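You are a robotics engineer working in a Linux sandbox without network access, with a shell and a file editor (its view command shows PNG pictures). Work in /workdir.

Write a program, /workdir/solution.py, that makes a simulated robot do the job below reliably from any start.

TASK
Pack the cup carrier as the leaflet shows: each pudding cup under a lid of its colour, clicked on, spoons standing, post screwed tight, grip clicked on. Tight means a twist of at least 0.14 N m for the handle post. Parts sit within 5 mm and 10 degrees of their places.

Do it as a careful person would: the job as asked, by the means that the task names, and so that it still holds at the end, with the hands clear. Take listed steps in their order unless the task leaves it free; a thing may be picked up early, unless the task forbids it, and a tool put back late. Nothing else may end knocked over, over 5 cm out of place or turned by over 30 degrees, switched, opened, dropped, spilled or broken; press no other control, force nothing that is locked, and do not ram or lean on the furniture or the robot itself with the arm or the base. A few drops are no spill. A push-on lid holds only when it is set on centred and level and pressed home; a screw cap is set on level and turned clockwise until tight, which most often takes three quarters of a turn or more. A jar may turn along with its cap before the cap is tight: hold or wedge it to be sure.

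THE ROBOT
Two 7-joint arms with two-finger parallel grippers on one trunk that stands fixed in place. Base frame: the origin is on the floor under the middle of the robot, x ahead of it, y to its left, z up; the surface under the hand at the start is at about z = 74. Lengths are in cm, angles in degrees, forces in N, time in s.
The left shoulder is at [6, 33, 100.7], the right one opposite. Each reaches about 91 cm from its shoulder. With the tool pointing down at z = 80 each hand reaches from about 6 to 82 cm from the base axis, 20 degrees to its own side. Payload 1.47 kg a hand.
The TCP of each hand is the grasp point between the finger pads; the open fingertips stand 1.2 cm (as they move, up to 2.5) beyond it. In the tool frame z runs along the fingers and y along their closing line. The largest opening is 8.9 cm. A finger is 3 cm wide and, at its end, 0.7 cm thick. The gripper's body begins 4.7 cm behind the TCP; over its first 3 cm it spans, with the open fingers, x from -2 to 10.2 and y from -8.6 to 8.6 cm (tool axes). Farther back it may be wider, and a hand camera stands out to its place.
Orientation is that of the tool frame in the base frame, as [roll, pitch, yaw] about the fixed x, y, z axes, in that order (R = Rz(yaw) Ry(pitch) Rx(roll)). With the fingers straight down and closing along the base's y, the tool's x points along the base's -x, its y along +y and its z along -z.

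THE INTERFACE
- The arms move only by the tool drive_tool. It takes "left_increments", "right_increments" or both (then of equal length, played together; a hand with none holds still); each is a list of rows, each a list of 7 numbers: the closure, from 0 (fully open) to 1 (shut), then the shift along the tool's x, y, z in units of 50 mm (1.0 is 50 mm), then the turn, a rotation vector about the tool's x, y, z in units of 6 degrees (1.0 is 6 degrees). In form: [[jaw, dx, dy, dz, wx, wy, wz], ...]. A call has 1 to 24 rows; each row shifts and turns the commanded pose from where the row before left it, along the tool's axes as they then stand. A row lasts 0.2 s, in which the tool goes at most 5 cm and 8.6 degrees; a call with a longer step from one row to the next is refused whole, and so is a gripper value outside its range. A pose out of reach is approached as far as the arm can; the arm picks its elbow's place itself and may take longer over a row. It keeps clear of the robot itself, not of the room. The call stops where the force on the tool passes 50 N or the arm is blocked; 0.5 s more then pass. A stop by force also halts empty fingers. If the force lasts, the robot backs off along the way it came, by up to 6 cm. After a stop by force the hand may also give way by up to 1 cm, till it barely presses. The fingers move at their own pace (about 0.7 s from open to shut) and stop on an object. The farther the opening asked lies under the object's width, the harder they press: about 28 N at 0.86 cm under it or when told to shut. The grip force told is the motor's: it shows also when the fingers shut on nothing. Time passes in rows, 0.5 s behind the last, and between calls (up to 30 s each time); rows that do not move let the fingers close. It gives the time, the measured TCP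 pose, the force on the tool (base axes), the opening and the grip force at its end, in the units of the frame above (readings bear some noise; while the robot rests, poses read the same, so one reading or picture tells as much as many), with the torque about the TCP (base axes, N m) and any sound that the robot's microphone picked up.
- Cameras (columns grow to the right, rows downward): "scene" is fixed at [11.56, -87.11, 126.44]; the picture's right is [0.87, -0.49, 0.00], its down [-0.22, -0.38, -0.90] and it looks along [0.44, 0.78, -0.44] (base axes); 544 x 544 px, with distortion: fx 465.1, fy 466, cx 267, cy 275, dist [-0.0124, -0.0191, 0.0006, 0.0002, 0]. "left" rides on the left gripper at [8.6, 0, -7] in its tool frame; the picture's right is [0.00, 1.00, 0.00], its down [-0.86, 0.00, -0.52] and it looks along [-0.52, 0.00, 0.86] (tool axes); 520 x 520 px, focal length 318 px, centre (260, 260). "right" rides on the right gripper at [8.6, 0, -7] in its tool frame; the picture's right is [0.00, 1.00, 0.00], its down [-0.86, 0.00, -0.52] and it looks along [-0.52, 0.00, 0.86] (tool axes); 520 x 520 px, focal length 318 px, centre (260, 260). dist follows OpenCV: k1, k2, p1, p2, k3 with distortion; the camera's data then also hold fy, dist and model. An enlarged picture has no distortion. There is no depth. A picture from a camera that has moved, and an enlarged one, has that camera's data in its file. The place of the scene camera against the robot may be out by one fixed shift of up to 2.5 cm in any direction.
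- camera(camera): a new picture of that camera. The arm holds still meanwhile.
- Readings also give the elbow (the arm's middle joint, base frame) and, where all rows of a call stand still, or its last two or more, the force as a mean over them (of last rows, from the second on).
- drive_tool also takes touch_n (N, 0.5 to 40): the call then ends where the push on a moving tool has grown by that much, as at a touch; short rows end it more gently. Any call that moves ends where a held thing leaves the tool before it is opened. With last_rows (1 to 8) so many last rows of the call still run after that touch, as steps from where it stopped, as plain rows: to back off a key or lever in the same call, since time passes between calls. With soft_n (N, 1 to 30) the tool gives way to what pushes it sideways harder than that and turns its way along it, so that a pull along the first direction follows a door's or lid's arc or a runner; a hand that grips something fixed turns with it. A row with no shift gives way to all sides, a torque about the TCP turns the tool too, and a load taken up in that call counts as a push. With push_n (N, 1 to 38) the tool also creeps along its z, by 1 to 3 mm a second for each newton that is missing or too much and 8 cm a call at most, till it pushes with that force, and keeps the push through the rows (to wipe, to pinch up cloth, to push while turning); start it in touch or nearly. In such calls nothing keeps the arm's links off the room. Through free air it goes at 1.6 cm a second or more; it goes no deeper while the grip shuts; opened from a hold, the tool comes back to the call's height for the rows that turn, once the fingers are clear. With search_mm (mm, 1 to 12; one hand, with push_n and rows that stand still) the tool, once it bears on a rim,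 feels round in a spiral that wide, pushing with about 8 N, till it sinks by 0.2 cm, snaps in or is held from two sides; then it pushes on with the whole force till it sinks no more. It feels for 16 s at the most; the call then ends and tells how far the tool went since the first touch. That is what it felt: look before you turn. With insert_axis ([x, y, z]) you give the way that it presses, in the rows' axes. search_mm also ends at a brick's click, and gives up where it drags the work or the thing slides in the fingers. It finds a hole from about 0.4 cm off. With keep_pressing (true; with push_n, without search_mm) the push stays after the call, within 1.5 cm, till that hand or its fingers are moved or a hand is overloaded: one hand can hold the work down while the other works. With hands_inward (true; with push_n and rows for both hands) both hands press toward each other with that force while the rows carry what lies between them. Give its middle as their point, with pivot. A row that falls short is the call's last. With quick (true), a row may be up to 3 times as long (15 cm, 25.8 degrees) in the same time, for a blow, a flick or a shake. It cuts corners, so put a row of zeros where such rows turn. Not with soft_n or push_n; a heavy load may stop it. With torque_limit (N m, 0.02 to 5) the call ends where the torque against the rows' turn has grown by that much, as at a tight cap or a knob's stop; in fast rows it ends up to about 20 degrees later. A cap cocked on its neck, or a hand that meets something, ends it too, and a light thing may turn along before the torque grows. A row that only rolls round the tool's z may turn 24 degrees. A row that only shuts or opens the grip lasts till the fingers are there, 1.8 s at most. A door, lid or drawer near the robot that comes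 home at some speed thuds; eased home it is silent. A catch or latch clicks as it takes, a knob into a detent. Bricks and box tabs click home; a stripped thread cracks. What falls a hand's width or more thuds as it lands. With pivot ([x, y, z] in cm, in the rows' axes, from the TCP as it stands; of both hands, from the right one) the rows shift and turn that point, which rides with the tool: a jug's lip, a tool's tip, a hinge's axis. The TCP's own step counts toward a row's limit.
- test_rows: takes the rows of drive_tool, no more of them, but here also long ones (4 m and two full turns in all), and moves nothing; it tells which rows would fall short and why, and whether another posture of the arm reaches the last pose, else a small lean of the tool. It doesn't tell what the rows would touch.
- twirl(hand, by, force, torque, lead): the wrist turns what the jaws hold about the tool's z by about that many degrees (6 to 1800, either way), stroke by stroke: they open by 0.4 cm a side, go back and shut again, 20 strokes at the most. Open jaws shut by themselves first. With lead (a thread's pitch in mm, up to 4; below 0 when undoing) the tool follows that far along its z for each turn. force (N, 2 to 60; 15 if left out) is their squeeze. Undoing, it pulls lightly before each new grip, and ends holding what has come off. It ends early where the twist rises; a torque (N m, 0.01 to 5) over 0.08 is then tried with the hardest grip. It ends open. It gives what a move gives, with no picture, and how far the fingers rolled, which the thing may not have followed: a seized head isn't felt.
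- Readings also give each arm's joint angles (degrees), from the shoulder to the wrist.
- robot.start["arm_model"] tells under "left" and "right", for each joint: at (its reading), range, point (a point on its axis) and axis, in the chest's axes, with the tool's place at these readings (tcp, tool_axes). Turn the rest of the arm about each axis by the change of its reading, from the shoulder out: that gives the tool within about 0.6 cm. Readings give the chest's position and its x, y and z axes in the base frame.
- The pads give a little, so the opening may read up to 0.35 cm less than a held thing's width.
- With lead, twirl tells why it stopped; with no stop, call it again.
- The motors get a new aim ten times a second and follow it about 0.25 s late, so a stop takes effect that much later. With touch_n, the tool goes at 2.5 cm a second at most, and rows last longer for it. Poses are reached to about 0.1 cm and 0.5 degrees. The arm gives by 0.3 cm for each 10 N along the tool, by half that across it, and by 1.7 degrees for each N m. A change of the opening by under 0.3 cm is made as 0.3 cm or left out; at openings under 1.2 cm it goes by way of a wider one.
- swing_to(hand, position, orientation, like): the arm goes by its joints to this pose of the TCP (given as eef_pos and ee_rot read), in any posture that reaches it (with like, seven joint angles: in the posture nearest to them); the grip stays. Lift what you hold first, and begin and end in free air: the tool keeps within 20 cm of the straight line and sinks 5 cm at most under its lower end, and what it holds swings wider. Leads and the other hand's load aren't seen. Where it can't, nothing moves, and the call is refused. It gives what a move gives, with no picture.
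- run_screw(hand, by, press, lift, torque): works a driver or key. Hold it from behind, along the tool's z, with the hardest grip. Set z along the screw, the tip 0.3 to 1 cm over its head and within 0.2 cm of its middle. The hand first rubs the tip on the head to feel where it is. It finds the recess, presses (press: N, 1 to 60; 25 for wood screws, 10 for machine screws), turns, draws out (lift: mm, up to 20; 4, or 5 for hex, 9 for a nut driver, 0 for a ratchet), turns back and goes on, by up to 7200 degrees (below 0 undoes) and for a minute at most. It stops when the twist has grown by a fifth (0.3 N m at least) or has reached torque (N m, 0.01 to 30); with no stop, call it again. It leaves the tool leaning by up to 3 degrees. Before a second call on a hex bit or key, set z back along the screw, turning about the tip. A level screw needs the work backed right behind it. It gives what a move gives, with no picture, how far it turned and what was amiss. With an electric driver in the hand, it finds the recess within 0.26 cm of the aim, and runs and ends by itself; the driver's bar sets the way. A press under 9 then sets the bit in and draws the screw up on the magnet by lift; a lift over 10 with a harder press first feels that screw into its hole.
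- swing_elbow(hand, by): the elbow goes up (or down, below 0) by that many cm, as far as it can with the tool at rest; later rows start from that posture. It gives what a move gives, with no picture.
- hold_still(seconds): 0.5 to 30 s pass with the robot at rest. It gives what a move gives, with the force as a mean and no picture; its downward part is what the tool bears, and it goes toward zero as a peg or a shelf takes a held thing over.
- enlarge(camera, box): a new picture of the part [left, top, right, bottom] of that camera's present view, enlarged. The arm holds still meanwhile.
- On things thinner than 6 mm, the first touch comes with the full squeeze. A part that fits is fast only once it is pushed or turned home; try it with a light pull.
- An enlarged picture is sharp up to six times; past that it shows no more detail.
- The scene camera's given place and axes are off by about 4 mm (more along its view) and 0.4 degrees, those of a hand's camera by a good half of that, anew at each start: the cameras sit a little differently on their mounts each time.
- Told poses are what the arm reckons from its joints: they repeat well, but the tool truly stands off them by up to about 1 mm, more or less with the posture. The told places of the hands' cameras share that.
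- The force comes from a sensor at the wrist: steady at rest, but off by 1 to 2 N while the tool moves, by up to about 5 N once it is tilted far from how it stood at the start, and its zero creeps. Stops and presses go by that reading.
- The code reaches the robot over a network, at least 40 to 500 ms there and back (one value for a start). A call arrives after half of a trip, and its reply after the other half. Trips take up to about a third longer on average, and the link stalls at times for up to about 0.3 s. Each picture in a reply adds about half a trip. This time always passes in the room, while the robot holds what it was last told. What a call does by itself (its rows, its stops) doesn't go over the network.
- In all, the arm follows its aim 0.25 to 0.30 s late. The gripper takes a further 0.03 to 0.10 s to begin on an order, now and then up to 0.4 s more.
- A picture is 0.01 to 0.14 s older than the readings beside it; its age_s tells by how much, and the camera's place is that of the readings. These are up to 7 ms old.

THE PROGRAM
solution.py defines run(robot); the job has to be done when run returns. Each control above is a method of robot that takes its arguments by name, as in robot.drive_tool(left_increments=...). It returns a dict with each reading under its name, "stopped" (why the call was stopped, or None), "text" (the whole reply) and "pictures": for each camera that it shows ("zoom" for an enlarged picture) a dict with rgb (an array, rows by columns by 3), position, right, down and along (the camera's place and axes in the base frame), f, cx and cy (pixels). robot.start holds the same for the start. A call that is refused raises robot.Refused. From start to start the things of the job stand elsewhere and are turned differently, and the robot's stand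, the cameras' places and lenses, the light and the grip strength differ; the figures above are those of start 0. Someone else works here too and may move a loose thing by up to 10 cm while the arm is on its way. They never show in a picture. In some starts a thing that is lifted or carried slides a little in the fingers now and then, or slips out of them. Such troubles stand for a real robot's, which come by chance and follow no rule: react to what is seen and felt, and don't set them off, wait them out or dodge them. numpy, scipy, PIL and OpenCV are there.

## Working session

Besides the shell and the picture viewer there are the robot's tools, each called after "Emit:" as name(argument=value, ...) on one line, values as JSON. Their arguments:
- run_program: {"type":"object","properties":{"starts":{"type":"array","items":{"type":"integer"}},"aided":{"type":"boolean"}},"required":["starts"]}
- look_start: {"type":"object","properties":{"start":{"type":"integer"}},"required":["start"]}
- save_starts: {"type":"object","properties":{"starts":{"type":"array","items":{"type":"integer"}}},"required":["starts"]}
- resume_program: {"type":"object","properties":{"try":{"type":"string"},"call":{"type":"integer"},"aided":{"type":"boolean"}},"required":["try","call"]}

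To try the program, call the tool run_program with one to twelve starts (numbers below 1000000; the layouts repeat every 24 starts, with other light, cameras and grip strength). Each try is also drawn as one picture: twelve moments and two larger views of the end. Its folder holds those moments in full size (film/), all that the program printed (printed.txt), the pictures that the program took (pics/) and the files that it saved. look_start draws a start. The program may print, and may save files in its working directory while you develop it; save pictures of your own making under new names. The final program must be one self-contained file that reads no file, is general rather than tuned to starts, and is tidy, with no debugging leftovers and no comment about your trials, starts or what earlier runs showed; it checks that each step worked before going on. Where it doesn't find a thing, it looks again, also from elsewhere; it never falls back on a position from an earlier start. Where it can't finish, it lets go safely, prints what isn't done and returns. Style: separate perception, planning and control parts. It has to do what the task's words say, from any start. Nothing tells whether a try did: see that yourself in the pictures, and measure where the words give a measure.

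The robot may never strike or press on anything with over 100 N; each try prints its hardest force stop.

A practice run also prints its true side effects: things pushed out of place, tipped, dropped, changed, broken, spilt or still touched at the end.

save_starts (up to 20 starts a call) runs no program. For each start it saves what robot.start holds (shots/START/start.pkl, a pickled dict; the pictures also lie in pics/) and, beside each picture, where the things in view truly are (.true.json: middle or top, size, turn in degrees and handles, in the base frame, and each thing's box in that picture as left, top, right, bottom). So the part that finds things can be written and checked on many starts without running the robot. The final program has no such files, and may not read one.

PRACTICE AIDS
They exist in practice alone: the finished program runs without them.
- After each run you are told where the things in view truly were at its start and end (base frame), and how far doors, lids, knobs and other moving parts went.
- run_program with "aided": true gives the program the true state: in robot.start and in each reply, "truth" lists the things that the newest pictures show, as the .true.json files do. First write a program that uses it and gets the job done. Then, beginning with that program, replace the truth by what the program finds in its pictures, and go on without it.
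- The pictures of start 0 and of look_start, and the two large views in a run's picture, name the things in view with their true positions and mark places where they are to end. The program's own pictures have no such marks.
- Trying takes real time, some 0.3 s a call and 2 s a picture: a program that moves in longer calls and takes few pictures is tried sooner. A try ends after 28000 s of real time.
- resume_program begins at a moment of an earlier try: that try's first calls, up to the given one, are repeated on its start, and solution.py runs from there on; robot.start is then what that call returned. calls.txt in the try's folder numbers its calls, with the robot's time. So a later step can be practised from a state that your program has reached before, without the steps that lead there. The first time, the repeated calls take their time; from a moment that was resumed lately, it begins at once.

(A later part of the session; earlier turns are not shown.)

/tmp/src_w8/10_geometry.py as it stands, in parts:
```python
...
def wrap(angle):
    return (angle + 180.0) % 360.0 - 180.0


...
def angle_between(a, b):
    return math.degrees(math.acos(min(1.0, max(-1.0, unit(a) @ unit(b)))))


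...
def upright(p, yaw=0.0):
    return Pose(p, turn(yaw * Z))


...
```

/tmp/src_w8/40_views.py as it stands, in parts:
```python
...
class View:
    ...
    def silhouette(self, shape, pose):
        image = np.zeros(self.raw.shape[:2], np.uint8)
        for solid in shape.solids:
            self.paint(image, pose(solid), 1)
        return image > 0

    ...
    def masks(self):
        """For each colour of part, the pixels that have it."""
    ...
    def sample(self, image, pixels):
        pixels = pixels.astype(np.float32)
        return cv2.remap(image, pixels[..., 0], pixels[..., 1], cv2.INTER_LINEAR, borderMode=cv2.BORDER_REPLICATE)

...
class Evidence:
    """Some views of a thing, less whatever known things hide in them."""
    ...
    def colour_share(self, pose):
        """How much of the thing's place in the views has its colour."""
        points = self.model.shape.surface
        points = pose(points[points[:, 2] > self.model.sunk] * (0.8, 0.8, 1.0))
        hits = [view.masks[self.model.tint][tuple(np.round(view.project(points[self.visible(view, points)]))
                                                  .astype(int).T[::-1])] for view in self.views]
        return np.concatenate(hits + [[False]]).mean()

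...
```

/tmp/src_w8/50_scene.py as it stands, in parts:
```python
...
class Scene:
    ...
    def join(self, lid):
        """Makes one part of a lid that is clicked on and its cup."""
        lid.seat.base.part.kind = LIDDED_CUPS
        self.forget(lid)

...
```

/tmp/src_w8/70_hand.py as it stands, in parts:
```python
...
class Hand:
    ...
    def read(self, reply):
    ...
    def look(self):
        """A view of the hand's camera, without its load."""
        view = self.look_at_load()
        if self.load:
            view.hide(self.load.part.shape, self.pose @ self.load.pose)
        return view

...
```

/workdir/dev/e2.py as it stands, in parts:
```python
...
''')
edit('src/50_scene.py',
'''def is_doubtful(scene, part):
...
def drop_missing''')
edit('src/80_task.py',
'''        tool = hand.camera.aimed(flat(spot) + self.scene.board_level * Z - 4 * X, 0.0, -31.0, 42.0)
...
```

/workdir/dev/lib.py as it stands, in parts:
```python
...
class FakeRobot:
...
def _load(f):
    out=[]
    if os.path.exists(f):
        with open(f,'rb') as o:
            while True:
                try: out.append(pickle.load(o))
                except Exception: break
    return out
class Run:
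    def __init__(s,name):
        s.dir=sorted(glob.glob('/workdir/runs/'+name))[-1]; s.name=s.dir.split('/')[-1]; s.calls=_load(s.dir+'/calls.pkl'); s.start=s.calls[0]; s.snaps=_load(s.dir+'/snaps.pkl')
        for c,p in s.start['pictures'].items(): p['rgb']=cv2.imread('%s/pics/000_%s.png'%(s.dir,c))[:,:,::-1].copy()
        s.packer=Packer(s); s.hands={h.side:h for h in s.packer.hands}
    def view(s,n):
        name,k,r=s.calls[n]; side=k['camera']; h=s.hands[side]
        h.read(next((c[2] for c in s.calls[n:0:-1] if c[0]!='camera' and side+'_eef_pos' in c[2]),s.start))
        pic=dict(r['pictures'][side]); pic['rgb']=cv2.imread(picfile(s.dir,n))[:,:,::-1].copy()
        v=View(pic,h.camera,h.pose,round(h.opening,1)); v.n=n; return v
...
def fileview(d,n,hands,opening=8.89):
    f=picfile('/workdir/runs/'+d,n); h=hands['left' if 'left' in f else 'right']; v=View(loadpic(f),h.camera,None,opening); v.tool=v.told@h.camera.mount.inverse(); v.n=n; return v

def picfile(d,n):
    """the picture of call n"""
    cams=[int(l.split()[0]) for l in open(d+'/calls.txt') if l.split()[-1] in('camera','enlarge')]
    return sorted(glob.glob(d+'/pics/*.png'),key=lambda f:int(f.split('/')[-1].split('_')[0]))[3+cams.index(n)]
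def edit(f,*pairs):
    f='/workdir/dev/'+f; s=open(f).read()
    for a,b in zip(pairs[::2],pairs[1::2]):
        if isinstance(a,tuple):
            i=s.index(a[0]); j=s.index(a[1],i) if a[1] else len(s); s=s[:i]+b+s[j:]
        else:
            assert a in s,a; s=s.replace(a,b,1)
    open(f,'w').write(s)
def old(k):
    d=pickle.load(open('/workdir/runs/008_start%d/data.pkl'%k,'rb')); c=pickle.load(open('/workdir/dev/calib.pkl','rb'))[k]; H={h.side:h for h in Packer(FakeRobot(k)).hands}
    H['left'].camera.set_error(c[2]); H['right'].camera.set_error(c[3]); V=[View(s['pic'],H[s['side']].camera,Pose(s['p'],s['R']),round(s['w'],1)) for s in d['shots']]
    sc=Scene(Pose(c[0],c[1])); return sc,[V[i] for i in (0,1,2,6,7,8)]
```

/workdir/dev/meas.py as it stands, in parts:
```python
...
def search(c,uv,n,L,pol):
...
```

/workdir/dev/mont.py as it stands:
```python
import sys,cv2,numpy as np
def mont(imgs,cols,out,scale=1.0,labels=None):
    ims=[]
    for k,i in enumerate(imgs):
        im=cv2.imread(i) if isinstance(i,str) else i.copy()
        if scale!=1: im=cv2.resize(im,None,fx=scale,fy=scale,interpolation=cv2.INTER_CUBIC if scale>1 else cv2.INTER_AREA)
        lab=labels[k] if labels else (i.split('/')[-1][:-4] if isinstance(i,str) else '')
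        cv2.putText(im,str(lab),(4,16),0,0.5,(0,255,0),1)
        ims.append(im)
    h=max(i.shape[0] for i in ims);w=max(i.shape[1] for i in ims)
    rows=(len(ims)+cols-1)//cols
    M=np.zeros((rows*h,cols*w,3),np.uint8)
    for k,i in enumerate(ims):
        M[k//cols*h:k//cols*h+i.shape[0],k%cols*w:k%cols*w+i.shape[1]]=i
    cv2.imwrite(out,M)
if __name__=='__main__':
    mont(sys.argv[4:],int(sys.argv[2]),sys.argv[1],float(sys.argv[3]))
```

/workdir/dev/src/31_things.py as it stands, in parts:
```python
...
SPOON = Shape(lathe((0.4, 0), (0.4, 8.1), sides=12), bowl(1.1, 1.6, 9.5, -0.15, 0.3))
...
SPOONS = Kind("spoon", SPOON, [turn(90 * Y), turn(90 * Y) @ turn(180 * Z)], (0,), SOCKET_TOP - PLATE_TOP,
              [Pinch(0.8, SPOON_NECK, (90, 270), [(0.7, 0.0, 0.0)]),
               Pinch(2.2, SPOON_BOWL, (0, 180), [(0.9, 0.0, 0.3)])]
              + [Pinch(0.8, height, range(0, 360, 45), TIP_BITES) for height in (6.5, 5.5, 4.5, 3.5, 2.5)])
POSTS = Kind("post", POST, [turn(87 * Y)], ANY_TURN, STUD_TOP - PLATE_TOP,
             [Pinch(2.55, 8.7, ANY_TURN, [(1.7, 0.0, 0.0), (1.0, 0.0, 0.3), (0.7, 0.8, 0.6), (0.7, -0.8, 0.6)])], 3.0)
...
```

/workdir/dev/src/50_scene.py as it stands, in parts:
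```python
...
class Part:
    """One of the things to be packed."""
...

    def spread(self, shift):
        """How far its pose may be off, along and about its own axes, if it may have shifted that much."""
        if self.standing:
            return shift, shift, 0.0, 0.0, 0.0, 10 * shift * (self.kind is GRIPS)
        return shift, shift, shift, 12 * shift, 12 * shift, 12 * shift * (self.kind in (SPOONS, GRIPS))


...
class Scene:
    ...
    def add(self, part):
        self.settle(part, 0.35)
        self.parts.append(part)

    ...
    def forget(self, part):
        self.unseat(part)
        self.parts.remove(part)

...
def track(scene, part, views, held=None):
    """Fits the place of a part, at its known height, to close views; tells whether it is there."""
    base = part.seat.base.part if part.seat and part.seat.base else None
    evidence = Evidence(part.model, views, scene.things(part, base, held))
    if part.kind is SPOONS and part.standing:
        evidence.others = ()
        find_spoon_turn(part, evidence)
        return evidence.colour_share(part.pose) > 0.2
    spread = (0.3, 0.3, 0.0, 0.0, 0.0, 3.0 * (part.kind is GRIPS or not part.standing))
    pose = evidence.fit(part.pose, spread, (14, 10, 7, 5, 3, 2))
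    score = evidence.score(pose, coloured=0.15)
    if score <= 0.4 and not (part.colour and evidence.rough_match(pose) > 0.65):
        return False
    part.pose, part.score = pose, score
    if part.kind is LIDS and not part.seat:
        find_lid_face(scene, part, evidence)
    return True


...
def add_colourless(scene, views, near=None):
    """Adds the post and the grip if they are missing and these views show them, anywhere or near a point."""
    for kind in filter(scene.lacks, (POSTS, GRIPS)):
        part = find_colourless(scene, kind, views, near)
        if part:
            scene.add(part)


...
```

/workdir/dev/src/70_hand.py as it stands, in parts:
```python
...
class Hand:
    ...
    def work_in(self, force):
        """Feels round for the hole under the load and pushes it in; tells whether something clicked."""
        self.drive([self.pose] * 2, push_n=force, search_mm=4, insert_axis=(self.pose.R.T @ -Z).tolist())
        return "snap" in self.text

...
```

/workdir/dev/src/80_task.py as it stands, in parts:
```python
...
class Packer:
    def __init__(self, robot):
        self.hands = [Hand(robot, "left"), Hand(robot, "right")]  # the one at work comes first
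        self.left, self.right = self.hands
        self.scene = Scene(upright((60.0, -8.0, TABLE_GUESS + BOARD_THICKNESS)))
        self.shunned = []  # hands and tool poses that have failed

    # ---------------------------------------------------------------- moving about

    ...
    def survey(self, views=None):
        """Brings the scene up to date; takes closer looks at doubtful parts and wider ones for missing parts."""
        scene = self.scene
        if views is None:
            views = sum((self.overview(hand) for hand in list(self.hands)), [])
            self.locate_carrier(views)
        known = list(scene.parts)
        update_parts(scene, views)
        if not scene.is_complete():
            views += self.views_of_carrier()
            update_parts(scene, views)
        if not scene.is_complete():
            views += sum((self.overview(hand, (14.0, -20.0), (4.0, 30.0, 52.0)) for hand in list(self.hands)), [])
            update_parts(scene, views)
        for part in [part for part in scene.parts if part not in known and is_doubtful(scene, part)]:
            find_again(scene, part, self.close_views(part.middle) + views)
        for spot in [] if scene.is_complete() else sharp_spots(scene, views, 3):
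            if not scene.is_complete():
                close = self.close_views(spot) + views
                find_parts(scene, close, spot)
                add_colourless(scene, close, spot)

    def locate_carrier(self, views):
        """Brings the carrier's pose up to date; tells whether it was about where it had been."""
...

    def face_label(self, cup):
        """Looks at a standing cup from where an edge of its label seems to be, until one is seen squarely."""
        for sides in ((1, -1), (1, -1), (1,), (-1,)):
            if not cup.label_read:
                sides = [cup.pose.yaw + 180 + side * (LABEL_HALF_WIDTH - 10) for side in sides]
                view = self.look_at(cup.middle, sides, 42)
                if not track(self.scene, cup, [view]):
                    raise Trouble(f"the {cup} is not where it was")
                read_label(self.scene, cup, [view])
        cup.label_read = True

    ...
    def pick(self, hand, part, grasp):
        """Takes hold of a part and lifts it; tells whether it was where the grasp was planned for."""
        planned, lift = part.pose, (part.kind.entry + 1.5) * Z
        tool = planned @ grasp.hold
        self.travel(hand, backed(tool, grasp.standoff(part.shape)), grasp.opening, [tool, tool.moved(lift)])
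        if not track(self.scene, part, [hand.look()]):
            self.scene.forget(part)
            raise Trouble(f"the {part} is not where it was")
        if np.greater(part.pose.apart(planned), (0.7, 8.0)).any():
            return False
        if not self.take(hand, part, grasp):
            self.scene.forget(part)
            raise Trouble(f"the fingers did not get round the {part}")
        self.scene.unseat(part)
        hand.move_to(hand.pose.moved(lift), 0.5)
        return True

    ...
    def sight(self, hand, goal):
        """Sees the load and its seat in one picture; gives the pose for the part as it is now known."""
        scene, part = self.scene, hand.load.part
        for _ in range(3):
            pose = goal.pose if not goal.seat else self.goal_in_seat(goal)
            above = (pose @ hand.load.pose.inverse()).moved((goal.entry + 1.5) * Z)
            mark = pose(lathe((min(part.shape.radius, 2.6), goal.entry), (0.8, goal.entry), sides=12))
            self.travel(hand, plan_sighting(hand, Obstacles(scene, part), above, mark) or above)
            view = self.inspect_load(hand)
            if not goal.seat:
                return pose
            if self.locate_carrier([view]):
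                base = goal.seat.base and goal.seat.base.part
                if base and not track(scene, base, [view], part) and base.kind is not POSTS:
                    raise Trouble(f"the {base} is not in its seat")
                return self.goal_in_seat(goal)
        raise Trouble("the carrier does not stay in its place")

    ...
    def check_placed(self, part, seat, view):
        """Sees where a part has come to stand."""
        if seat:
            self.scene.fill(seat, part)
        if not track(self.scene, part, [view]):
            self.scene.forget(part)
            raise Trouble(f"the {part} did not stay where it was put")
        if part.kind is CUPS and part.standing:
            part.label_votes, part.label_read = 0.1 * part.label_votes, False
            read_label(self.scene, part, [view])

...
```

View /tmp/m.png

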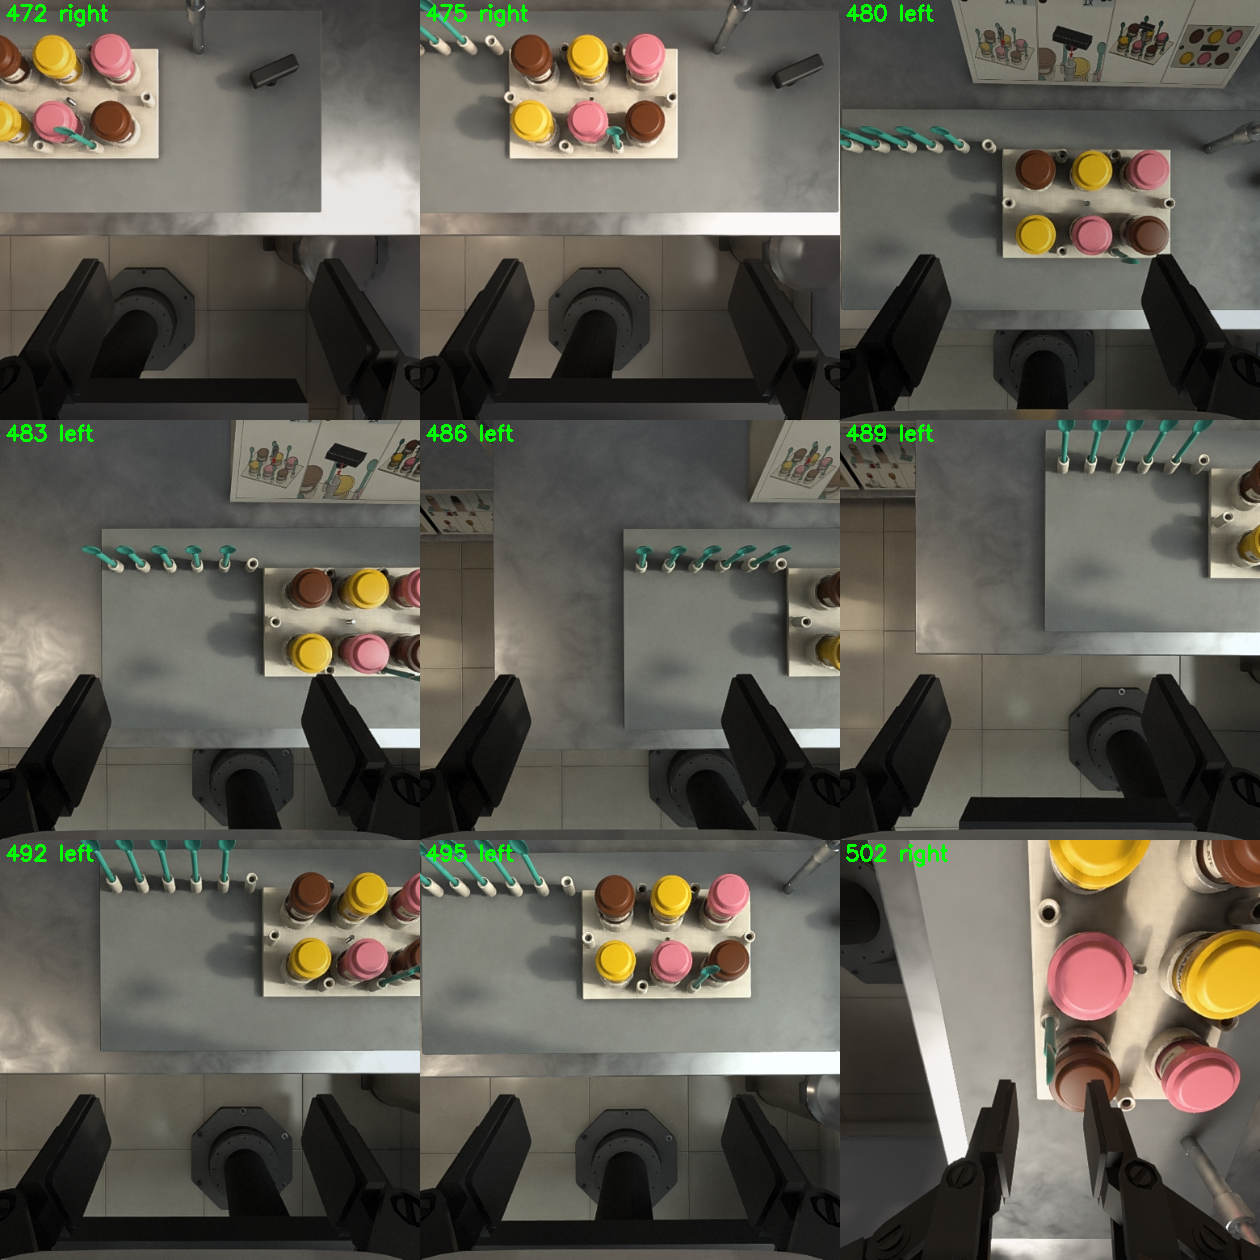

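```bash
cd /workdir/dev; grep -n "def colour_share" -A18 src/4*.py; grep -n "def masks" -B1 -A22 src/40_views.py; grep -n "def channel" -A16 src/40_views.py; grep -n "def soft_mask" -A6 src/40_views.py; python3 - <<'P'
from lib import *
d='/workdir/runs/030_start201'
cams=[int(l.split()[0]) for l in open(d+'/calls.txt') if l.split()[-1]=='camera']
i=cams.index(460); ns=cams[i-5:i]+[502]; print(ns)
ims=[]
for n in ns:
    f=picfile(d,n); im=cv2.imread(f); im=cv2.resize(im,(420,420)); cv2.putText(im,'%d %s'%(n,f.split('_')[-1][:-4]),(5,20),0,.7,(0,255,0),2); ims.append(im)
cv2.imwrite('/tmp/m.png',np.vstack([np.hstack(ims[k:k+3]) for k in (0,3)]))
im=cv2.imread(picfile(d,502))[:,:,::-1]; print(im[225:300:10,256:266:3].reshape(-1,4,3).tolist())
P
```

```text
src/40_views.py:217:    def colour_share(self, pose):
src/40_views.py-218-        """How much of the thing's place in the views has its colour."""
src/40_views.py-219-        points = self.model.shape.surface
src/40_views.py-220-        points = pose(points[points[:, 2] > self.model.sunk] * (0.8, 0.8, 1.0))
src/40_views.py-221-        hits = [view.masks[self.model.tint][tuple(np.round(view.project(points[self.visible(view, points)]))
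src/40_views.py-222-                                                  .astype(int).T[::-1])] for view in self.views]
src/40_views.py-223-        return np.concatenate(hits + [[False]]).mean()
src/40_views.py-224-
src/40_views.py-225-    def measure(self, pose, reach):
src/40_views.py-226-        """For each view: the visible outline points, their normals, and the edges found near them."""
src/40_views.py-227-        for view in self.views:
src/40_views.py-228-            middle = view.pose.inverse()(pose(self.model.shape.middle))
src/40_views.py-229-            if middle[2] < 4 or np.abs(middle[:2]).max() - self.model.shape.radius > 0.85 * middle[2]:
src/40_views.py-230-                continue
src/40_views.py-231-            points, normals = self.model.edges(pose, view)
src/40_views.py-232-            points = pose(points)
src/40_views.py-233-            pixels, shown = view.project(points), self.visible(view, points)
src/40_views.py-234-            if shown.sum() >= 6:
src/40_views.py-235-                offsets, contrast = find_edges(view, self.model.tint, pixels[shown], normals[shown], reach)
105-    @cached_property
106:    def masks(self):
107-        """For each colour of part, the pixels that have it."""
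108-        red, green, blue = np.moveaxis(cv2.GaussianBlur(self.rgb, (0, 0), 0.8), 2, 0)
109-        light = (red + green + blue) / 3
110-        a, b = (red - green) / light, ((red + green) / 2 - blue) / light
111-        hue, depth = np.degrees(np.arctan2(b, a)), np.hypot(a, b)
112-        masks = {"pink": (hue > -10) & (hue <= 31) & (depth > 0.17) & (light > 45),
113-                 "brown": (hue > 31) & (hue <= 55) & (depth > 0.28) & (light < 125),
114-                 "yellow": (hue > 58) & (hue <= 112) & (depth > 0.29),
115-                 "teal": (np.abs(wrap(hue - 199)) < 20) & (depth > 0.25)}
116-        return {colour: mask & self.free for colour, mask in masks.items()}
117-
118-    def soft_mask(self, colour):
119-        return cv2.GaussianBlur(self.masks[colour].astype(np.float32), (0, 0), 1.5)
120-
121-    def sample(self, image, pixels):
122-        pixels = pixels.astype(np.float32)
123-        return cv2.remap(image, pixels[..., 0], pixels[..., 1], cv2.INTER_LINEAR, borderMode=cv2.BORDER_REPLICATE)
124-
125-    def depth(self, things):
126-        """For each pixel, roughly how far off the nearest of these (shape, pose) pairs is."""
127-        eye = self.pose.p
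128-        solids = [pose(solid) for shape, pose in things for solid in shape.solids]
95:    def channel(self, tint):
96-        """A one-channel picture in which things of this colour are bright."""
97-        if tint not in self.channels:
98-            image = self.rgb @ np.float32(TINTS[tint])
99-            if tint == "brown":  # yellow and pink things would be brighter still
100-                others = cv2.erode((self.masks["yellow"] | self.masks["pink"]).astype(np.uint8), np.ones((5, 5)))
101-                image[(cv2.dilate(others, np.ones((9, 9))) > 0) & ~self.masks["brown"]] = 0.0
102-            self.channels[tint] = image
103-        return self.channels[tint]
104-
105-    @cached_property
106-    def masks(self):
107-        """For each colour of part, the pixels that have it."""
108-        red, green, blue = np.moveaxis(cv2.GaussianBlur(self.rgb, (0, 0), 0.8), 2, 0)
109-        light = (red + green + blue) / 3
110-        a, b = (red - green) / light, ((red + green) / 2 - blue) / light
111-        hue, depth = np.degrees(np.arctan2(b, a)), np.hypot(a, b)
118:    def soft_mask(self, colour):
119-        return cv2.GaussianBlur(self.masks[colour].astype(np.float32), (0, 0), 1.5)
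120-
121-    def sample(self, image, pixels):
122-        pixels = pixels.astype(np.float32)
123-        return cv2.remap(image, pixels[..., 0], pixels[..., 1], cv2.INTER_LINEAR, borderMode=cv2.BORDER_REPLICATE)
124-
[443, 446, 449, 452, 457, 502]
[[[88, 95, 81], [71, 81, 69], [70, 78, 66], [88, 86, 73]], [[89, 104, 89], [73, 89, 77], [75, 87, 75], [97, 96, 83]], [[80, 99, 86], [69, 89, 76], [72, 89, 76], [92, 94, 80]], [[90, 99, 83], [126, 110, 93], [87, 87, 73], [87, 93, 77]], [[65, 95, 80], [66, 82, 64], [76, 85, 68], [115, 132, 111]], [[74, 87, 69], [54, 75, 58], [57, 75, 59], [84, 90, 73]], [[74, 88, 71], [50, 76, 60], [52, 76, 60], [92, 89, 72]], [[79, 110, 92], [60, 112, 92], [88, 119, 99], [159, 133, 118]]]
```

View /tmp/m.png

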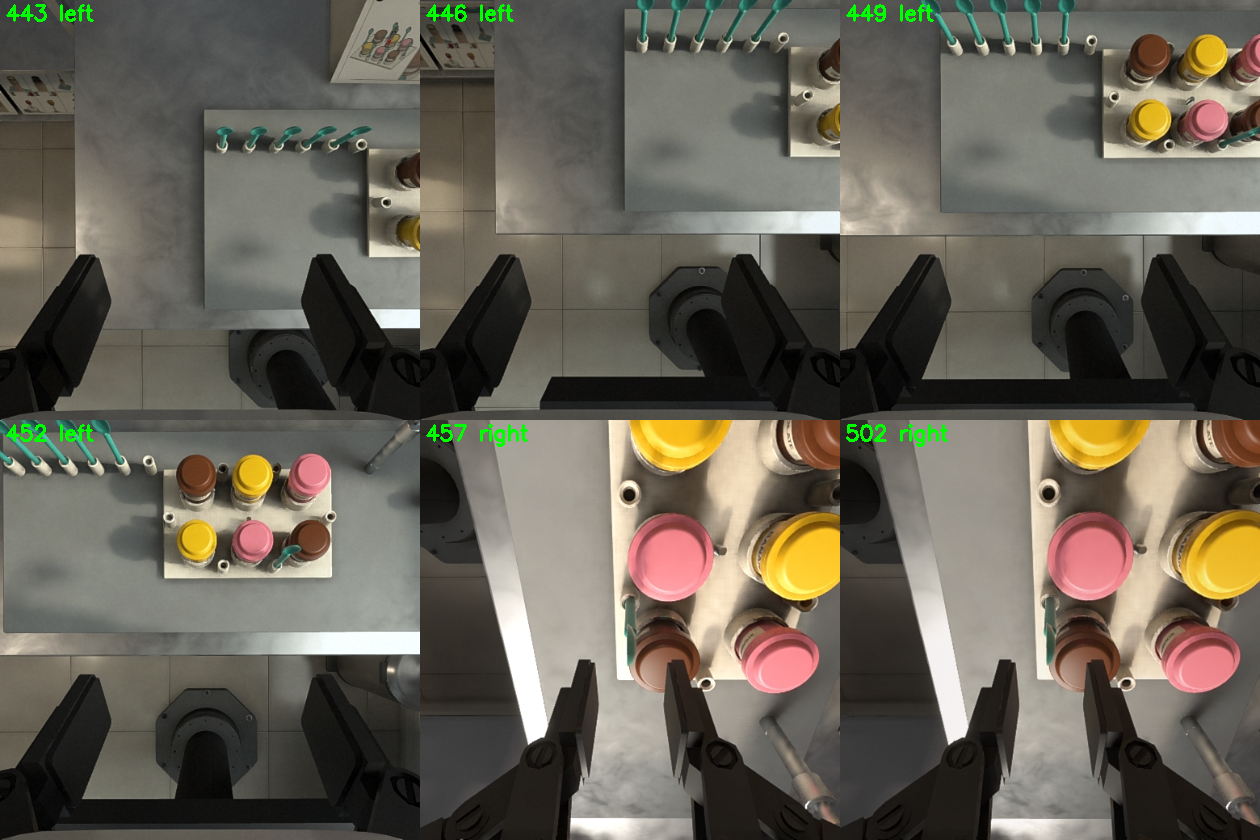

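```bash
cd /workdir/dev; sed -n 60,94p src/40_views.py; python3 - <<'P'
from lib import *
H={h.side:h for h in Packer(FakeRobot(9)).hands}
v=fileview('030_start201',502,H,3.2)
sp=Part(SPOONS,'teal',upright((58.75,-11.95,76.4)),True)
print('share',Evidence(sp.model,[v]).colour_share(sp.pose))
def hd(v):
    r,g,b=np.moveaxis(cv2.GaussianBlur(v.rgb,(0,0),0.8),2,0); l=(r+g+b)/3; a,bb=(r-g)/l,((r+g)/2-b)/l
    return np.degrees(np.arctan2(bb,a))%360,np.hypot(a,bb)
h,d=hd(v); sil=v.silhouette(SPOON,sp.pose)>0; m=sil&(d>.15)&(h>120)&(h<240)
print('hue pct',np.percentile(h[m],[5,25,50,75,95]),'depth',np.percentile(d[m],[5,25,50,75,95]),m.sum(),sil.sum())
# what a wider mask adds elsewhere
import random; random.seed(1); rows=[]
for k in range(200,212):
    dd='030_start%d'%k; cams=[int(l.split()[0]) for l in open('/workdir/runs/'+dd+'/calls.txt') if l.split()[-1]=='camera']; add=[]
    for n in random.sample(cams,8):
        w=fileview(dd,n,H); h,d=hd(w); old=w.masks['teal']; near=cv2.dilate(old.astype('u1'),np.ones((15,15)))>0
        add.append([int(((h>lo)&(h<219)&(d>dep)&w.free&~near).sum()) for lo,dep in ((165,.25),(160,.2))])
    print(k,np.max(add,0),end='; ')
P
```

```text
    def paint(self, image, corners, value):
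        hull = cv2.convexHull(np.round(self.project(corners) * 8).astype(np.int32))
        cv2.fillConvexPoly(image, hull, value, shift=3)

    def silhouette(self, shape, pose):
        image = np.zeros(self.raw.shape[:2], np.uint8)
        for solid in shape.solids:
            self.paint(image, pose(solid), 1)
        return image > 0

    @cached_property
    def free(self):
        """Pixels that are neither on the picture's border nor behind the hand itself."""
        image = np.ones(self.raw.shape[:2], np.uint8)
        for corners in box_corners(*hand_boxes(self.opening))[:9]:
            self.paint(image, self.tool(corners), 0)
        return cv2.erode(image, np.ones((5, 5)), borderValue=0) > 0

    def hide(self, shape, pose):
        self.free &= cv2.dilate(self.silhouette(shape, pose).astype(np.uint8), np.ones((9, 9))) == 0

    def shows(self, pixels):
        u, v = np.moveaxis(np.clip(np.round(pixels), 0, self.size - 1).astype(int), -1, 0)
        return self.free[v, u]

    @cached_property
    def rgb(self):
        """The picture with the colour cast of its greys taken out and their brightness set to 100."""
        pixels = self.raw[self.free][::7].astype(np.float32) + 2
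        light = pixels.mean(1)
        pixels = pixels[(light > np.percentile(light, 15)) & (light <= np.percentile(light, 75))]
        cast = np.median(pixels / pixels.mean(1, keepdims=True), axis=0)
        return (self.raw + np.float32(2)) / cast * np.float32(100 / np.median(pixels))

share 0.15862068965517243
hue pct [167.4  177.01 183.1  188.48 194.02] depth [0.16 0.2  0.25 0.32 0.46] 486 1147
200 [ 0 66]; 201 [ 4 48]; 202 [ 6 17]; 203 [  0 162]; 204 [27 54]; 205 [ 0 36]; 206 [ 0 68]; 207 [  0 107]; 208 [ 1 93]; 209 [ 0 26]; 210 [   4 5084]; 211 [ 0 43]; 
```

```bash
cd /workdir/dev; python3 - <<'P'
from lib import edit
edit('src/40_views.py','(np.abs(wrap(hue - 199)) < 20)','(np.abs(wrap(hue - 193)) < 26)')
edit('src/80_task.py',
"""        self.shunned = []  # hands and tool poses that have failed
""","""        self.shunned = []  # hands and tool poses that have failed
        self.overlooked = []  # where a close view missed a part; a survey keeps only those at which it finds one
""",
'''    def face_label(self, cup):''','''    def confirm(self, part, view, held=None):
        """Whether a part is there: a close view shows it, or a survey has found it where such a view missed it."""
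        if track(self.scene, part, [view], held) or any(map(part.is_at, self.overlooked)):
            return True
        self.overlooked.append(part.middle)
        return False

    def face_label(self, cup):''',
"if not track(self.scene, cup, [view]):","if not self.confirm(cup, view):",
"if not track(self.scene, part, [hand.look()]):","if not self.confirm(part, hand.look()):",
"if base and not track(scene, base, [view], part) and base.kind is not POSTS:","if base and not self.confirm(base, view, part) and base.kind is not POSTS:",
"        if not track(self.scene, part, [view]):\n            self.scene.forget(part)","        if not self.confirm(part, view):\n            self.scene.forget(part)",
"""                add_colourless(scene, close, spot)
""","""                add_colourless(scene, close, spot)
        self.overlooked = [spot for spot in self.overlooked if any(part.is_at(spot) for part in scene.parts)]
""")
edit('src/50_scene.py','''    def spread(self, shift):''','''    def is_at(self, spot):
        return np.linalg.norm(self.middle - spot) < 0.5

    def spread(self, shift):''')
P
python3 - < chk.py | grep -v "unused local"; python3 - <<'P'
from lib import *
H={h.side:h for h in Packer(FakeRobot(9)).hands}
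v=fileview('030_start201',502,H,3.2); sp=Part(SPOONS,'teal',upright((58.75,-11.95,76.4)),True)
print('share',Evidence(sp.model,[v]).colour_share(sp.pose))
ims=[]
for k in range(200,212):
    d='/workdir/runs/030_start%d'%k; f=sorted(glob.glob(d+'/pics/*.png'),key=lambda f:int(f.split('/')[-1].split('_')[0]))[-1]
    im=cv2.imread(f)[20:400,70:450]; im=cv2.resize(im,(340,340)); cv2.putText(im,str(k),(5,22),0,.8,(0,255,0),2); ims.append(im)
cv2.imwrite('/tmp/m.png',np.vstack([np.hstack(ims[k:k+4]) for k in (0,4,8)]))
P
```

```text
undefined []
unused ['run']
long [] lines 2589
share 0.21379310344827587
```

View /tmp/m.png

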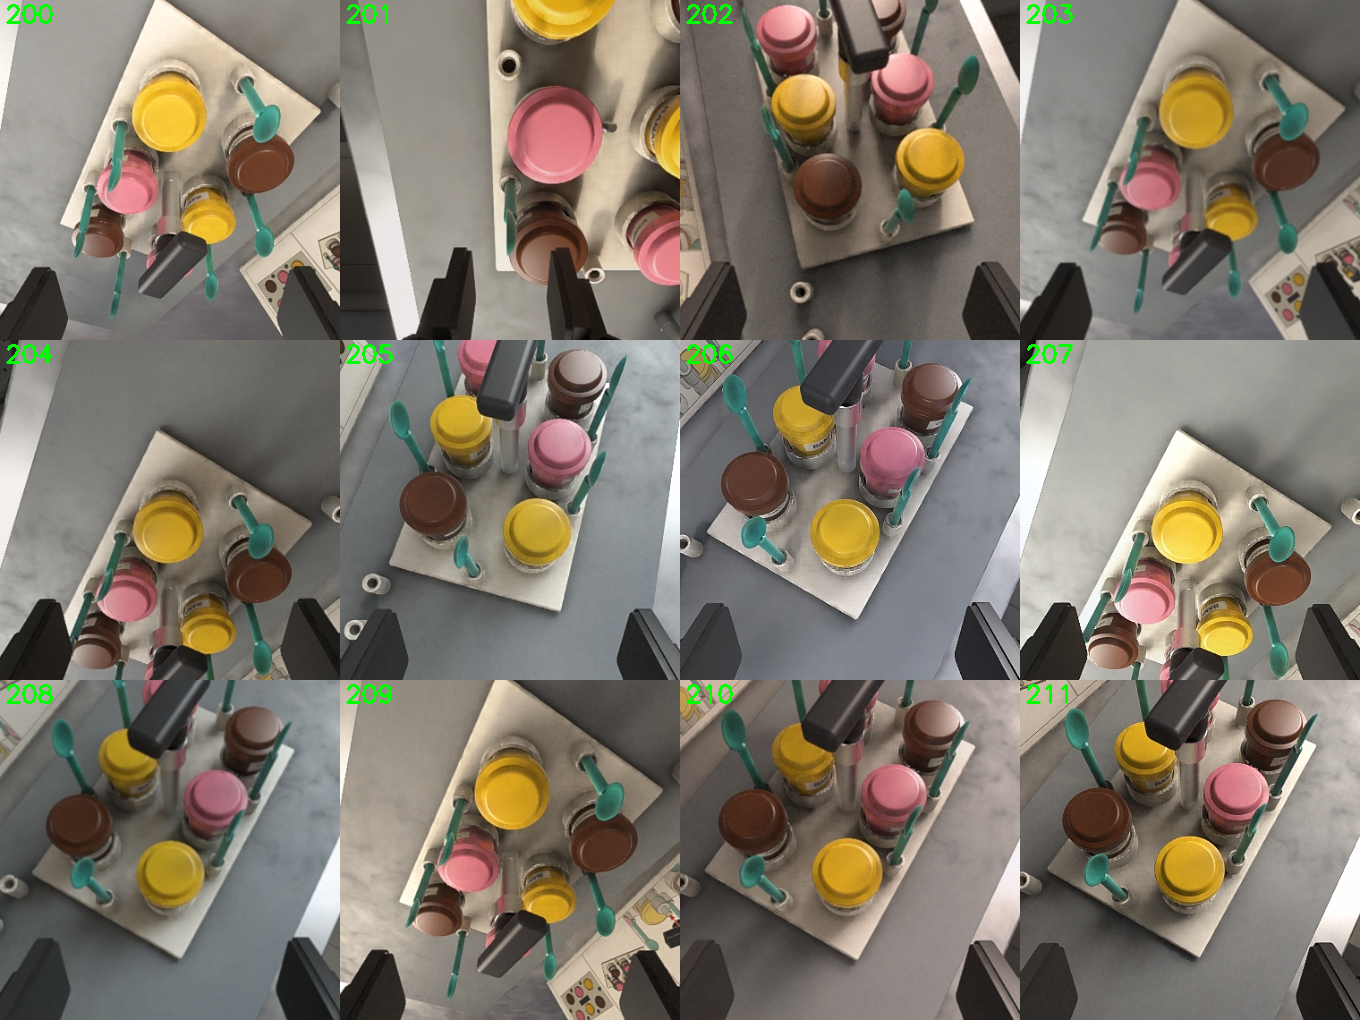

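```bash
cd /workdir/dev; sed -i 's/return evidence.colour_share(part.pose) > 0.2$/return evidence.colour_share(part.pose) > 0.12/' src/50_scene.py; grep -n "colour_share" src/50_scene.py; python3 - <<'P'
import glob,re,collections,numpy as np
S=collections.defaultdict(list); mv=[]
for f in sorted(glob.glob('/workdir/runs/02[89]_start*/log.txt')):
    L=open(f).read().split('\n'); plan=None; last=None; prevplan=None
    for i,l in enumerate(L):
        if ' PLAN ' in l: prevplan,plan=plan,l; rot=None
        if 'load shift' in l: rot=l
        if 'finish True' in l and plan and 'PLAN spoon' in plan:
            t=[x for x in L[i-3:i] if 'track spoon' in x]; m=t and re.search(r'tilt (\d+)',t[-1])
            if m:
                w=re.search(r' w(\d\.\d)',plan)[1]; lean=int(re.findall(r' l(-?\d+)',plan)[-1]); S[(w,'lean>15' if abs(lean)>15 else 'lean<=15')].append(int(m[1]))
        m=re.search(r'carrier \[(.*?)\] y(\S+)',l)
        if m:
            p=np.array(m[1].split(),float); y=float(m[2])
            if last is not None and (np.linalg.norm((p-last[0])[:2])>.25 or abs(y-last[1])>1): mv.append('%s n%s d%s dy%.1f after %s'%(f.split('/')[-2],l.split()[0],(p-last[0])[:2].round(2),y-last[1],re.sub(r'\[.*?\]|s0\.\d+|\d+s clock \d+','',(prevplan or '')[10:])[:80]))
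            last=(p,y)
for k,v in S.items(): print(k,len(v),sorted(collections.Counter(v).items()))
print('\n'.join(mv))
P
```

```text
315:        return evidence.colour_share(part.pose) > 0.12
448:            if Evidence(spoon.model, views, scene.things()).colour_share(holder) > 0.35:
554:            there = evidence.colour_share(part.pose) > 0.2
('0.8', 'lean<=15') 104 [(0, 81), (1, 4), (2, 4), (3, 7), (4, 8)]
('2.2', 'lean>15') 19 [(0, 18), (3, 1)]
('0.8', 'lean>15') 16 [(0, 10), (1, 2), (3, 2), (4, 2)]
('2.2', 'lean<=15') 5 [(0, 4), (2, 1)]
028_start74 n625 d[0.11 0.28] dy0.0 after post t0 y-0  right w2.5/4.2 c0.0 h0 l0 -> post at (0, 0) h-0 l0 
028_start74 n643 d[-0.2  -0.57] dy-0.3 after post t0 y-0  right w2.5/4.2 c0.0 h0 l0 -> post at (0, 0) h-0 l0 
028_start82 n751 d[-0.33  0.23] dy-0.3 after grip t87 y19  LYING right w7.6/8.9 c1.6 h15 l-21 -> stop  t90 h45 l-18 
028_start82 n773 d[ 0.4  -0.39] dy0.2 after grip t87 y19  LYING right w7.6/8.9 c1.6 h15 l-21 -> stop  t90 h45 l-18 
028_start85 n706 d[-0.51 -0.55] dy0.6 after grip t87 y16  LYING right w7.6/8.9 c1.3 h14 l-21 -> stop  t90 h74 l-18 
029_start102 n663 d[-0.06 -0.25] dy0.1 after post t0 y-0  right w2.5/4.2 c0.0 h15 l0 -> post at (0, 0) h15 l0 
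029_start106 n682 d[0.18 0.24] dy0.1 after spoon t0 y-0  left w0.8/3.2 c0.0 h-90 l0 -> spoon at (0.0, 12.2) h-90 l0 
029_start99 n320 d[0.08 0.24] dy0.2 after brown cup t84 y50  LYING left w5.1/6.8 c0.3 h-122 l-60 -> brown cup at (4.5, 8.0
029_start99 n526 d[-0.02 -0.28] dy-0.1 after spoon t0 y-0  right w0.8/3.2 c0.0 h90 l-6 -> spoon at (7.29, -4.0) h90 l-6 
029_start99 n735 d[ 0.43 -0.01] dy1.0 after post t0 y-0  right w2.5/4.2 c0.0 h-75 l0 -> post at (0, 0) h-75 l0 
```

```bash
cd /workdir; for k in 96 99; do echo "== $k"; grep -E "calibrated|carrier \[" runs/029_start$k/log.txt | awk '{printf "%s:%s %s %s %s %s; ", $1,$3,$4,$5,$6,$7}' | sed 's/ 75\.[0-9]*\]//g; s/s0\.[0-9]*//g' | cut -c1-900; echo; done; for d in runs/029_start{96,97,99,100,101,102,106,111,112,114,118}; do echo "== $d"; tac $d/log.txt | awk '{print} /PLAN grip/{exit}' | tac | tail -n +4 | grep -E "feel|!|press|carrier \[|track post" | cut -c1-175; done | head -70
```

```text
== 96
77:[61.06 -8.09 y-0.0 (array([; 77:[61.06 -8.09 y-0.0 (array([; 185:[61.06 -8.1 y0.0 ; 200:[61.03 -8.06 y-0.1 ; 218:[61.04 -8.1 y-0.1 ; 244:[61.05 -8.05 y-0.0 ; 262:[61.1 -8.06 y-0.1 ; 285:[61.06 -8.06 y0.0 ; 310:[61.04 -8.09 y-0.1 ; 333:[61.01 -8.09 y-0.1 ; 352:[61.04 -8.07 y-0.1 ; 371:[61.07 -8.07 y-0.1 ; 391:[61.03 -8.08 y-0.1 ; 412:[61.07 -8.13 y-0.1 ; 434:[61.03 -8.1 y-0.2 ; 453:[61.03 -8.12 y-0.0 ; 474:[61.09 -8.13 y-0.0 ; 497:[61.03 -8.12 y-0.1 ; 518:[61.11 -7.94 y-0.1 ; 541:[61.11 -8.08 y-0.1 ; 564:[61.11 -7.97 y-0.2 ; 588:[61.05 -8.07 y-0.2 ; 610:[61.05 -8.06 y-0.2 ; 

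== 99
71:[65.99 -8. 75.6 ] y-0.0; 71:[65.98 -8. 75.6 ] y-0.0; 142:[65.98 -7.88 75.6 ] y0.1; 161:[65.97 -8.08 y-0.1 ; 181:[65.99 -8.09 y-0.1 ; 200:[65.95 -8.08 y-0.0 ; 252:[66.03 -7.87 y0.1 ; 295:[65.97 -8.11 y-0.2 ; 320:[66.05 -7.87 y0.0 ; 338:[66.01 -7.95 y0.1 ; 357:[66.03 -7.93 y0.1 ; 377:[66.04 -7.87 y0.0 ; 397:[66.05 -7.88 75.6 ] y-0.0; 437:[66. -7.84 75.6 ] y-0.0; 447:[66.02 -7.84 y0.0 ; 494:[66.02 -7.91 75.6 ] y-0.1; 504:[66.05 -7.91 y-0.1 ; 526:[66.03 -8.19 y-0.2 ; 534:[66.04 -8.16 y-0.2 ; 555:[65.98 -8.17 y-0.1 ; 564:[66.01 -8.18 75.6 ] y-0.1; 574:[66.02 -8.16 y-0.1 ; 582:[65.98 -8.18 y-0.1 ; 603:[65.91 -8.08 75.6 ] y-0.1; 613:[65.89 -8.11 75.6 ] y-0.1; 630:[65.95 -8.17 y-0.1 ; 639:[65.99 -8.15 y-0.2 ; 662:[65.86 -8.1 y-0.1 ; 689:[66.02 -7.97 y0.0 ; 711:[65.95 -8.01 y0.1 ; 735:[66.38 -8.02 y1.1 ; 

== runs/029_start96
 610   carrier [61.05 -8.06 75.54] y-0.2 s0.72 n93
 610   track post[61.  -8.  82.2] t0 y-0 s0.87 moved [-0.01  0.08 -0.  ]  
 616   feel short 2.51 lateral [0.02 0.08] F [ 0.6  0.5 -0.7]
 617     ! heard: snap
== runs/029_start97
 624   carrier [66.05 -3.07 75.56] y0.1 s0.67 n93
 624   track post[66.  -3.  82.2] t0 y0 s0.82 moved [-0.04  0.07 -0.  ]  
 630   feel short 3.03 lateral [ 0.04 -0.02] F [ 0.7 -0.9  0.1]
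 631     ! heard: snap | stopped in row 2 (right hand): it sank and bears again, or is held from two sides; the commanded pose is now the measured one
 640   carrier [65.99 -3.13 75.53] y0.1 s0.69 n285
== runs/029_start99
 711   carrier [65.95 -8.01 75.57] y0.1 s0.56 n96
 711   track post[66.  -7.9 82.2] t0 y0 s0.83 moved [ 0.04  0.06 -0.  ]  
 716   feel short 2.60 lateral [0.04 0.12] F [ 0.5  0.2 -0.7]
 723   feel short 0.93 lateral [0.01 0.02] F [ 0.2 -1.6  1.1]
 724     ! heard: snap
 728   press_home True
 735   carrier [66.38 -8.02 75.56] y1.1 s0.65 n280
== runs/029_start100
 677   feel short 0.03 lateral [ 0.03 -0.03] F [-0.2 -0.4  0.8]
 682   carrier [ 60.97 -12.78  75.57] y-0.2 s0.46 n103
 682   track post[ 60.9 -13.   82.2] t0 y-0 s0.86 moved [-0.04 -0.24 -0.  ]  
 687   feel short 2.76 lateral [ 0.04 -0.04] F [-0.3 -1.1  1.4]
 688     ! heard: snap | stopped in row 2 (right hand): it sank and bears again, or is held from two sides; the commanded pose is now the measured one
 698   carrier [ 60.96 -13.02  75.55] y-0.3 s0.73 n276
== runs/029_start101
 623   carrier [61.01  2.05 75.59] y-0.0 s0.48 n102
 623   track post[61.   1.9 82.2] t0 y0 s0.77 moved [ 0.01 -0.17 -0.  ]  
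 627   feel short 2.81 lateral [-0.01  0.06] F [ 0.9 -1.3  1.5]
 628     ! heard: snap | stopped in row 2 (right hand): it sank and bears again, or is held from two sides; the commanded pose is now the measured one
 638   carrier [60.96  1.84 75.57] y-0.2 s0.71 n281
== runs/029_start102
 646   carrier [65.99 -7.78 75.57] y-0.1 s0.56 n118
 646   track post[65.9 -8.  82.2] t0 y-0 s0.74 moved [-0.04 -0.23 -0.  ]  
 652   feel short 2.84 lateral [ 0.05 -0.03] F [-0.6  0.9  0.2]
 653     ! heard: snap | stopped in row 2 (right hand): it sank and bears again, or is held from two sides; the commanded pose is now the measured one
 663   carrier [65.93 -8.03 75.54] y-0.0 s0.70 n277
== runs/029_start106
 750   track post[65.9 -3.  82.2] t0 y0 s0.70 moved [-0.04  0.02 -0.  ]  
 754   feel short 2.13 lateral [-0.01 -0.14] F [ 0.2 -0.8 -1.5]
 755     ! heard: snap | stopped in row 2 (left hand): it sank and bears again, or is held from two sides; the commanded pose is now the measured one
 769   carrier [66.01 -3.11 75.6 ] y-0.2 s0.65 n288
== runs/029_start111
 574   carrier [66.   -2.77 75.59] y0.2 s0.52 n104
 574   track post[66.  -2.9 82.2] t0 y0 s0.72 moved [-0.03 -0.12 -0.  ]  
 578   feel short 2.83 lateral [ 0.   -0.05] F [-0.3 -0.3  0.6]
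 579     ! stopped in row 2 (right hand): it sank and bears again, or is held from two sides; the commanded pose is now the measured one
 585   feel short 0.88 lateral [0.06 0.01] F [-0.8  0.   0.8]
 586     ! heard: snap
 589   press_home True
 595   carrier [66.05 -2.95 75.56] y0.0 s0.68 n290
== runs/029_start112
 820   carrier [ 60.98 -13.11  75.55] y-0.1 s0.62 n82
 820   track post[ 61.  -13.1  82.2] t0 y-0 s0.70 moved [-0.01  0.04 -0.  ]  
 825   feel short 2.72 lateral [ 0.01 -0.05] F [-0.1 -0.2  0.2]
 826     ! heard: snap | stopped in row 2 (right hand): it sank and bears again, or is held from two sides; the commanded pose is now the measured one
 835   carrier [ 61.   -13.17  75.54] y-0.2 s0.60 n283
== runs/029_start114
 634   feel short -0.03 lateral [-0.02  0.02] F [-0.3  2.  -0.4]
 639   carrier [ 61.02 -13.01  75.56] y-0.1 s0.52 n94
 639   track post[ 61.  -13.1  82.2] t0 y0 s0.84 moved [ 0.   -0.06 -0.  ]  
 643   feel short 2.87 lateral [ 0.07 -0.02] F [-0.5  1.6 -0.3]
 644     ! heard: snap | stopped in row 2 (right hand): it sank and bears again, or is held from two sides; the commanded pose is now the measured one
 653   carrier [ 61.02 -13.15  75.55] y-0.0 s0.56 n289
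== runs/029_start118
 597   feel short -0.00 lateral [-0.03 -0.01] F [ 0.2 -1.6  0.3]
 602   carrier [ 61.01 -17.84  75.56] y0.1 s0.63 n116
 602   track post[ 61.  -17.9  82.2] t0 y-0 s0.71 moved [-0.02 -0.1  -0.  ]  
 606   feel short 2.69 lateral [ 0.01 -0.1 ] F [ 0.  -1.7  0.4]
```

```bash
cd /workdir/dev; python3 - <<'P'
from lib import *
from lib import _load
for name in sorted(glob.glob('/workdir/runs/02[6-9]_start*')):
    C=_load(name+'/calls.pkl')
    for n,c in enumerate(C):
        if n and 'search_mm' in c[1]:
            side='left' if 'left_increments' in c[1] else 'right'; prev=next(x[2] for x in C[n-1:0:-1] if side+'_eef_pos' in x[2])
            d=np.array(c[2][side+'_eef_pos'])-prev[side+'_eef_pos']; t=c[2]['text']
            lean=round(angle_between(Rotation.from_euler('xyz',prev[side+'_ee_rot'],degrees=True).as_matrix()[:,2],-Z))
            if lean<20: print(name.split('/')[-1].replace('_start',':'),'l%d'%lean,d.round(2),'%.0fs'%(c[2]['clock']-prev['clock']),'snap' if 'snap' in t else '----','held' if 'it sank' in t else t.replace('\n',' | ')[:260])
P
```

```text
028:74 l1 [-0.18 -0.25 -0.21] 9s snap held
028:75 l0 [ 0.03  0.02 -0.13] 10s snap held
028:79 l0 [-0.07 -0.23 -1.21] 6s ---- held
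028:83 l0 [-0.13  0.   -0.1 ] 17s ---- right joints allow a turn about the tool's z of: [70.0, -310.0] | the right tool went since the first touch: [-0.16, -0.02, -0.09]
028:84 l1 [ 0.   -0.13 -1.19] 5s snap held
028:86 l2 [-0.01  0.1  -1.22] 4s snap held
028:88 l9 [ 0.13 -0.16 -1.06] 4s ---- held
028:89 l0 [-0.01 -0.1  -1.18] 3s ---- held
028:91 l0 [ 0.03 -0.25 -1.41] 5s snap held
029:100 l0 [-0.04 -0.12 -1.3 ] 4s snap held
029:101 l1 [ 0.01 -0.27 -1.42] 5s snap held
029:102 l6 [-0.1  -0.07 -1.24] 4s snap held
029:106 l7 [-0.01 -0.04 -0.7 ] 8s snap held
029:111 l6 [-0.01 -0.05 -1.12] 4s ---- held
029:112 l10 [ 0.05 -0.12 -1.27] 3s snap held
029:114 l0 [-0.07 -0.13 -1.23] 4s snap held
029:118 l0 [ 0.01  0.   -1.05] 3s ---- held
029:96 l0 [-0.98 -0.61 -0.83] 14s snap right joints allow a turn about the tool's z of: [70.0, -320.0] | the right tool went since the first touch: [-1.05, -0.61, -0.1] | heard: snap
029:97 l3 [-0.02  0.3  -1.44] 6s snap held
029:99 l0 [ 0.29 -0.05 -1.03] 18s ---- right joints allow a turn about the tool's z of: [70.0, -310.0] | the right tool went since the first touch: [0.3, -0.04, -0.01]
```

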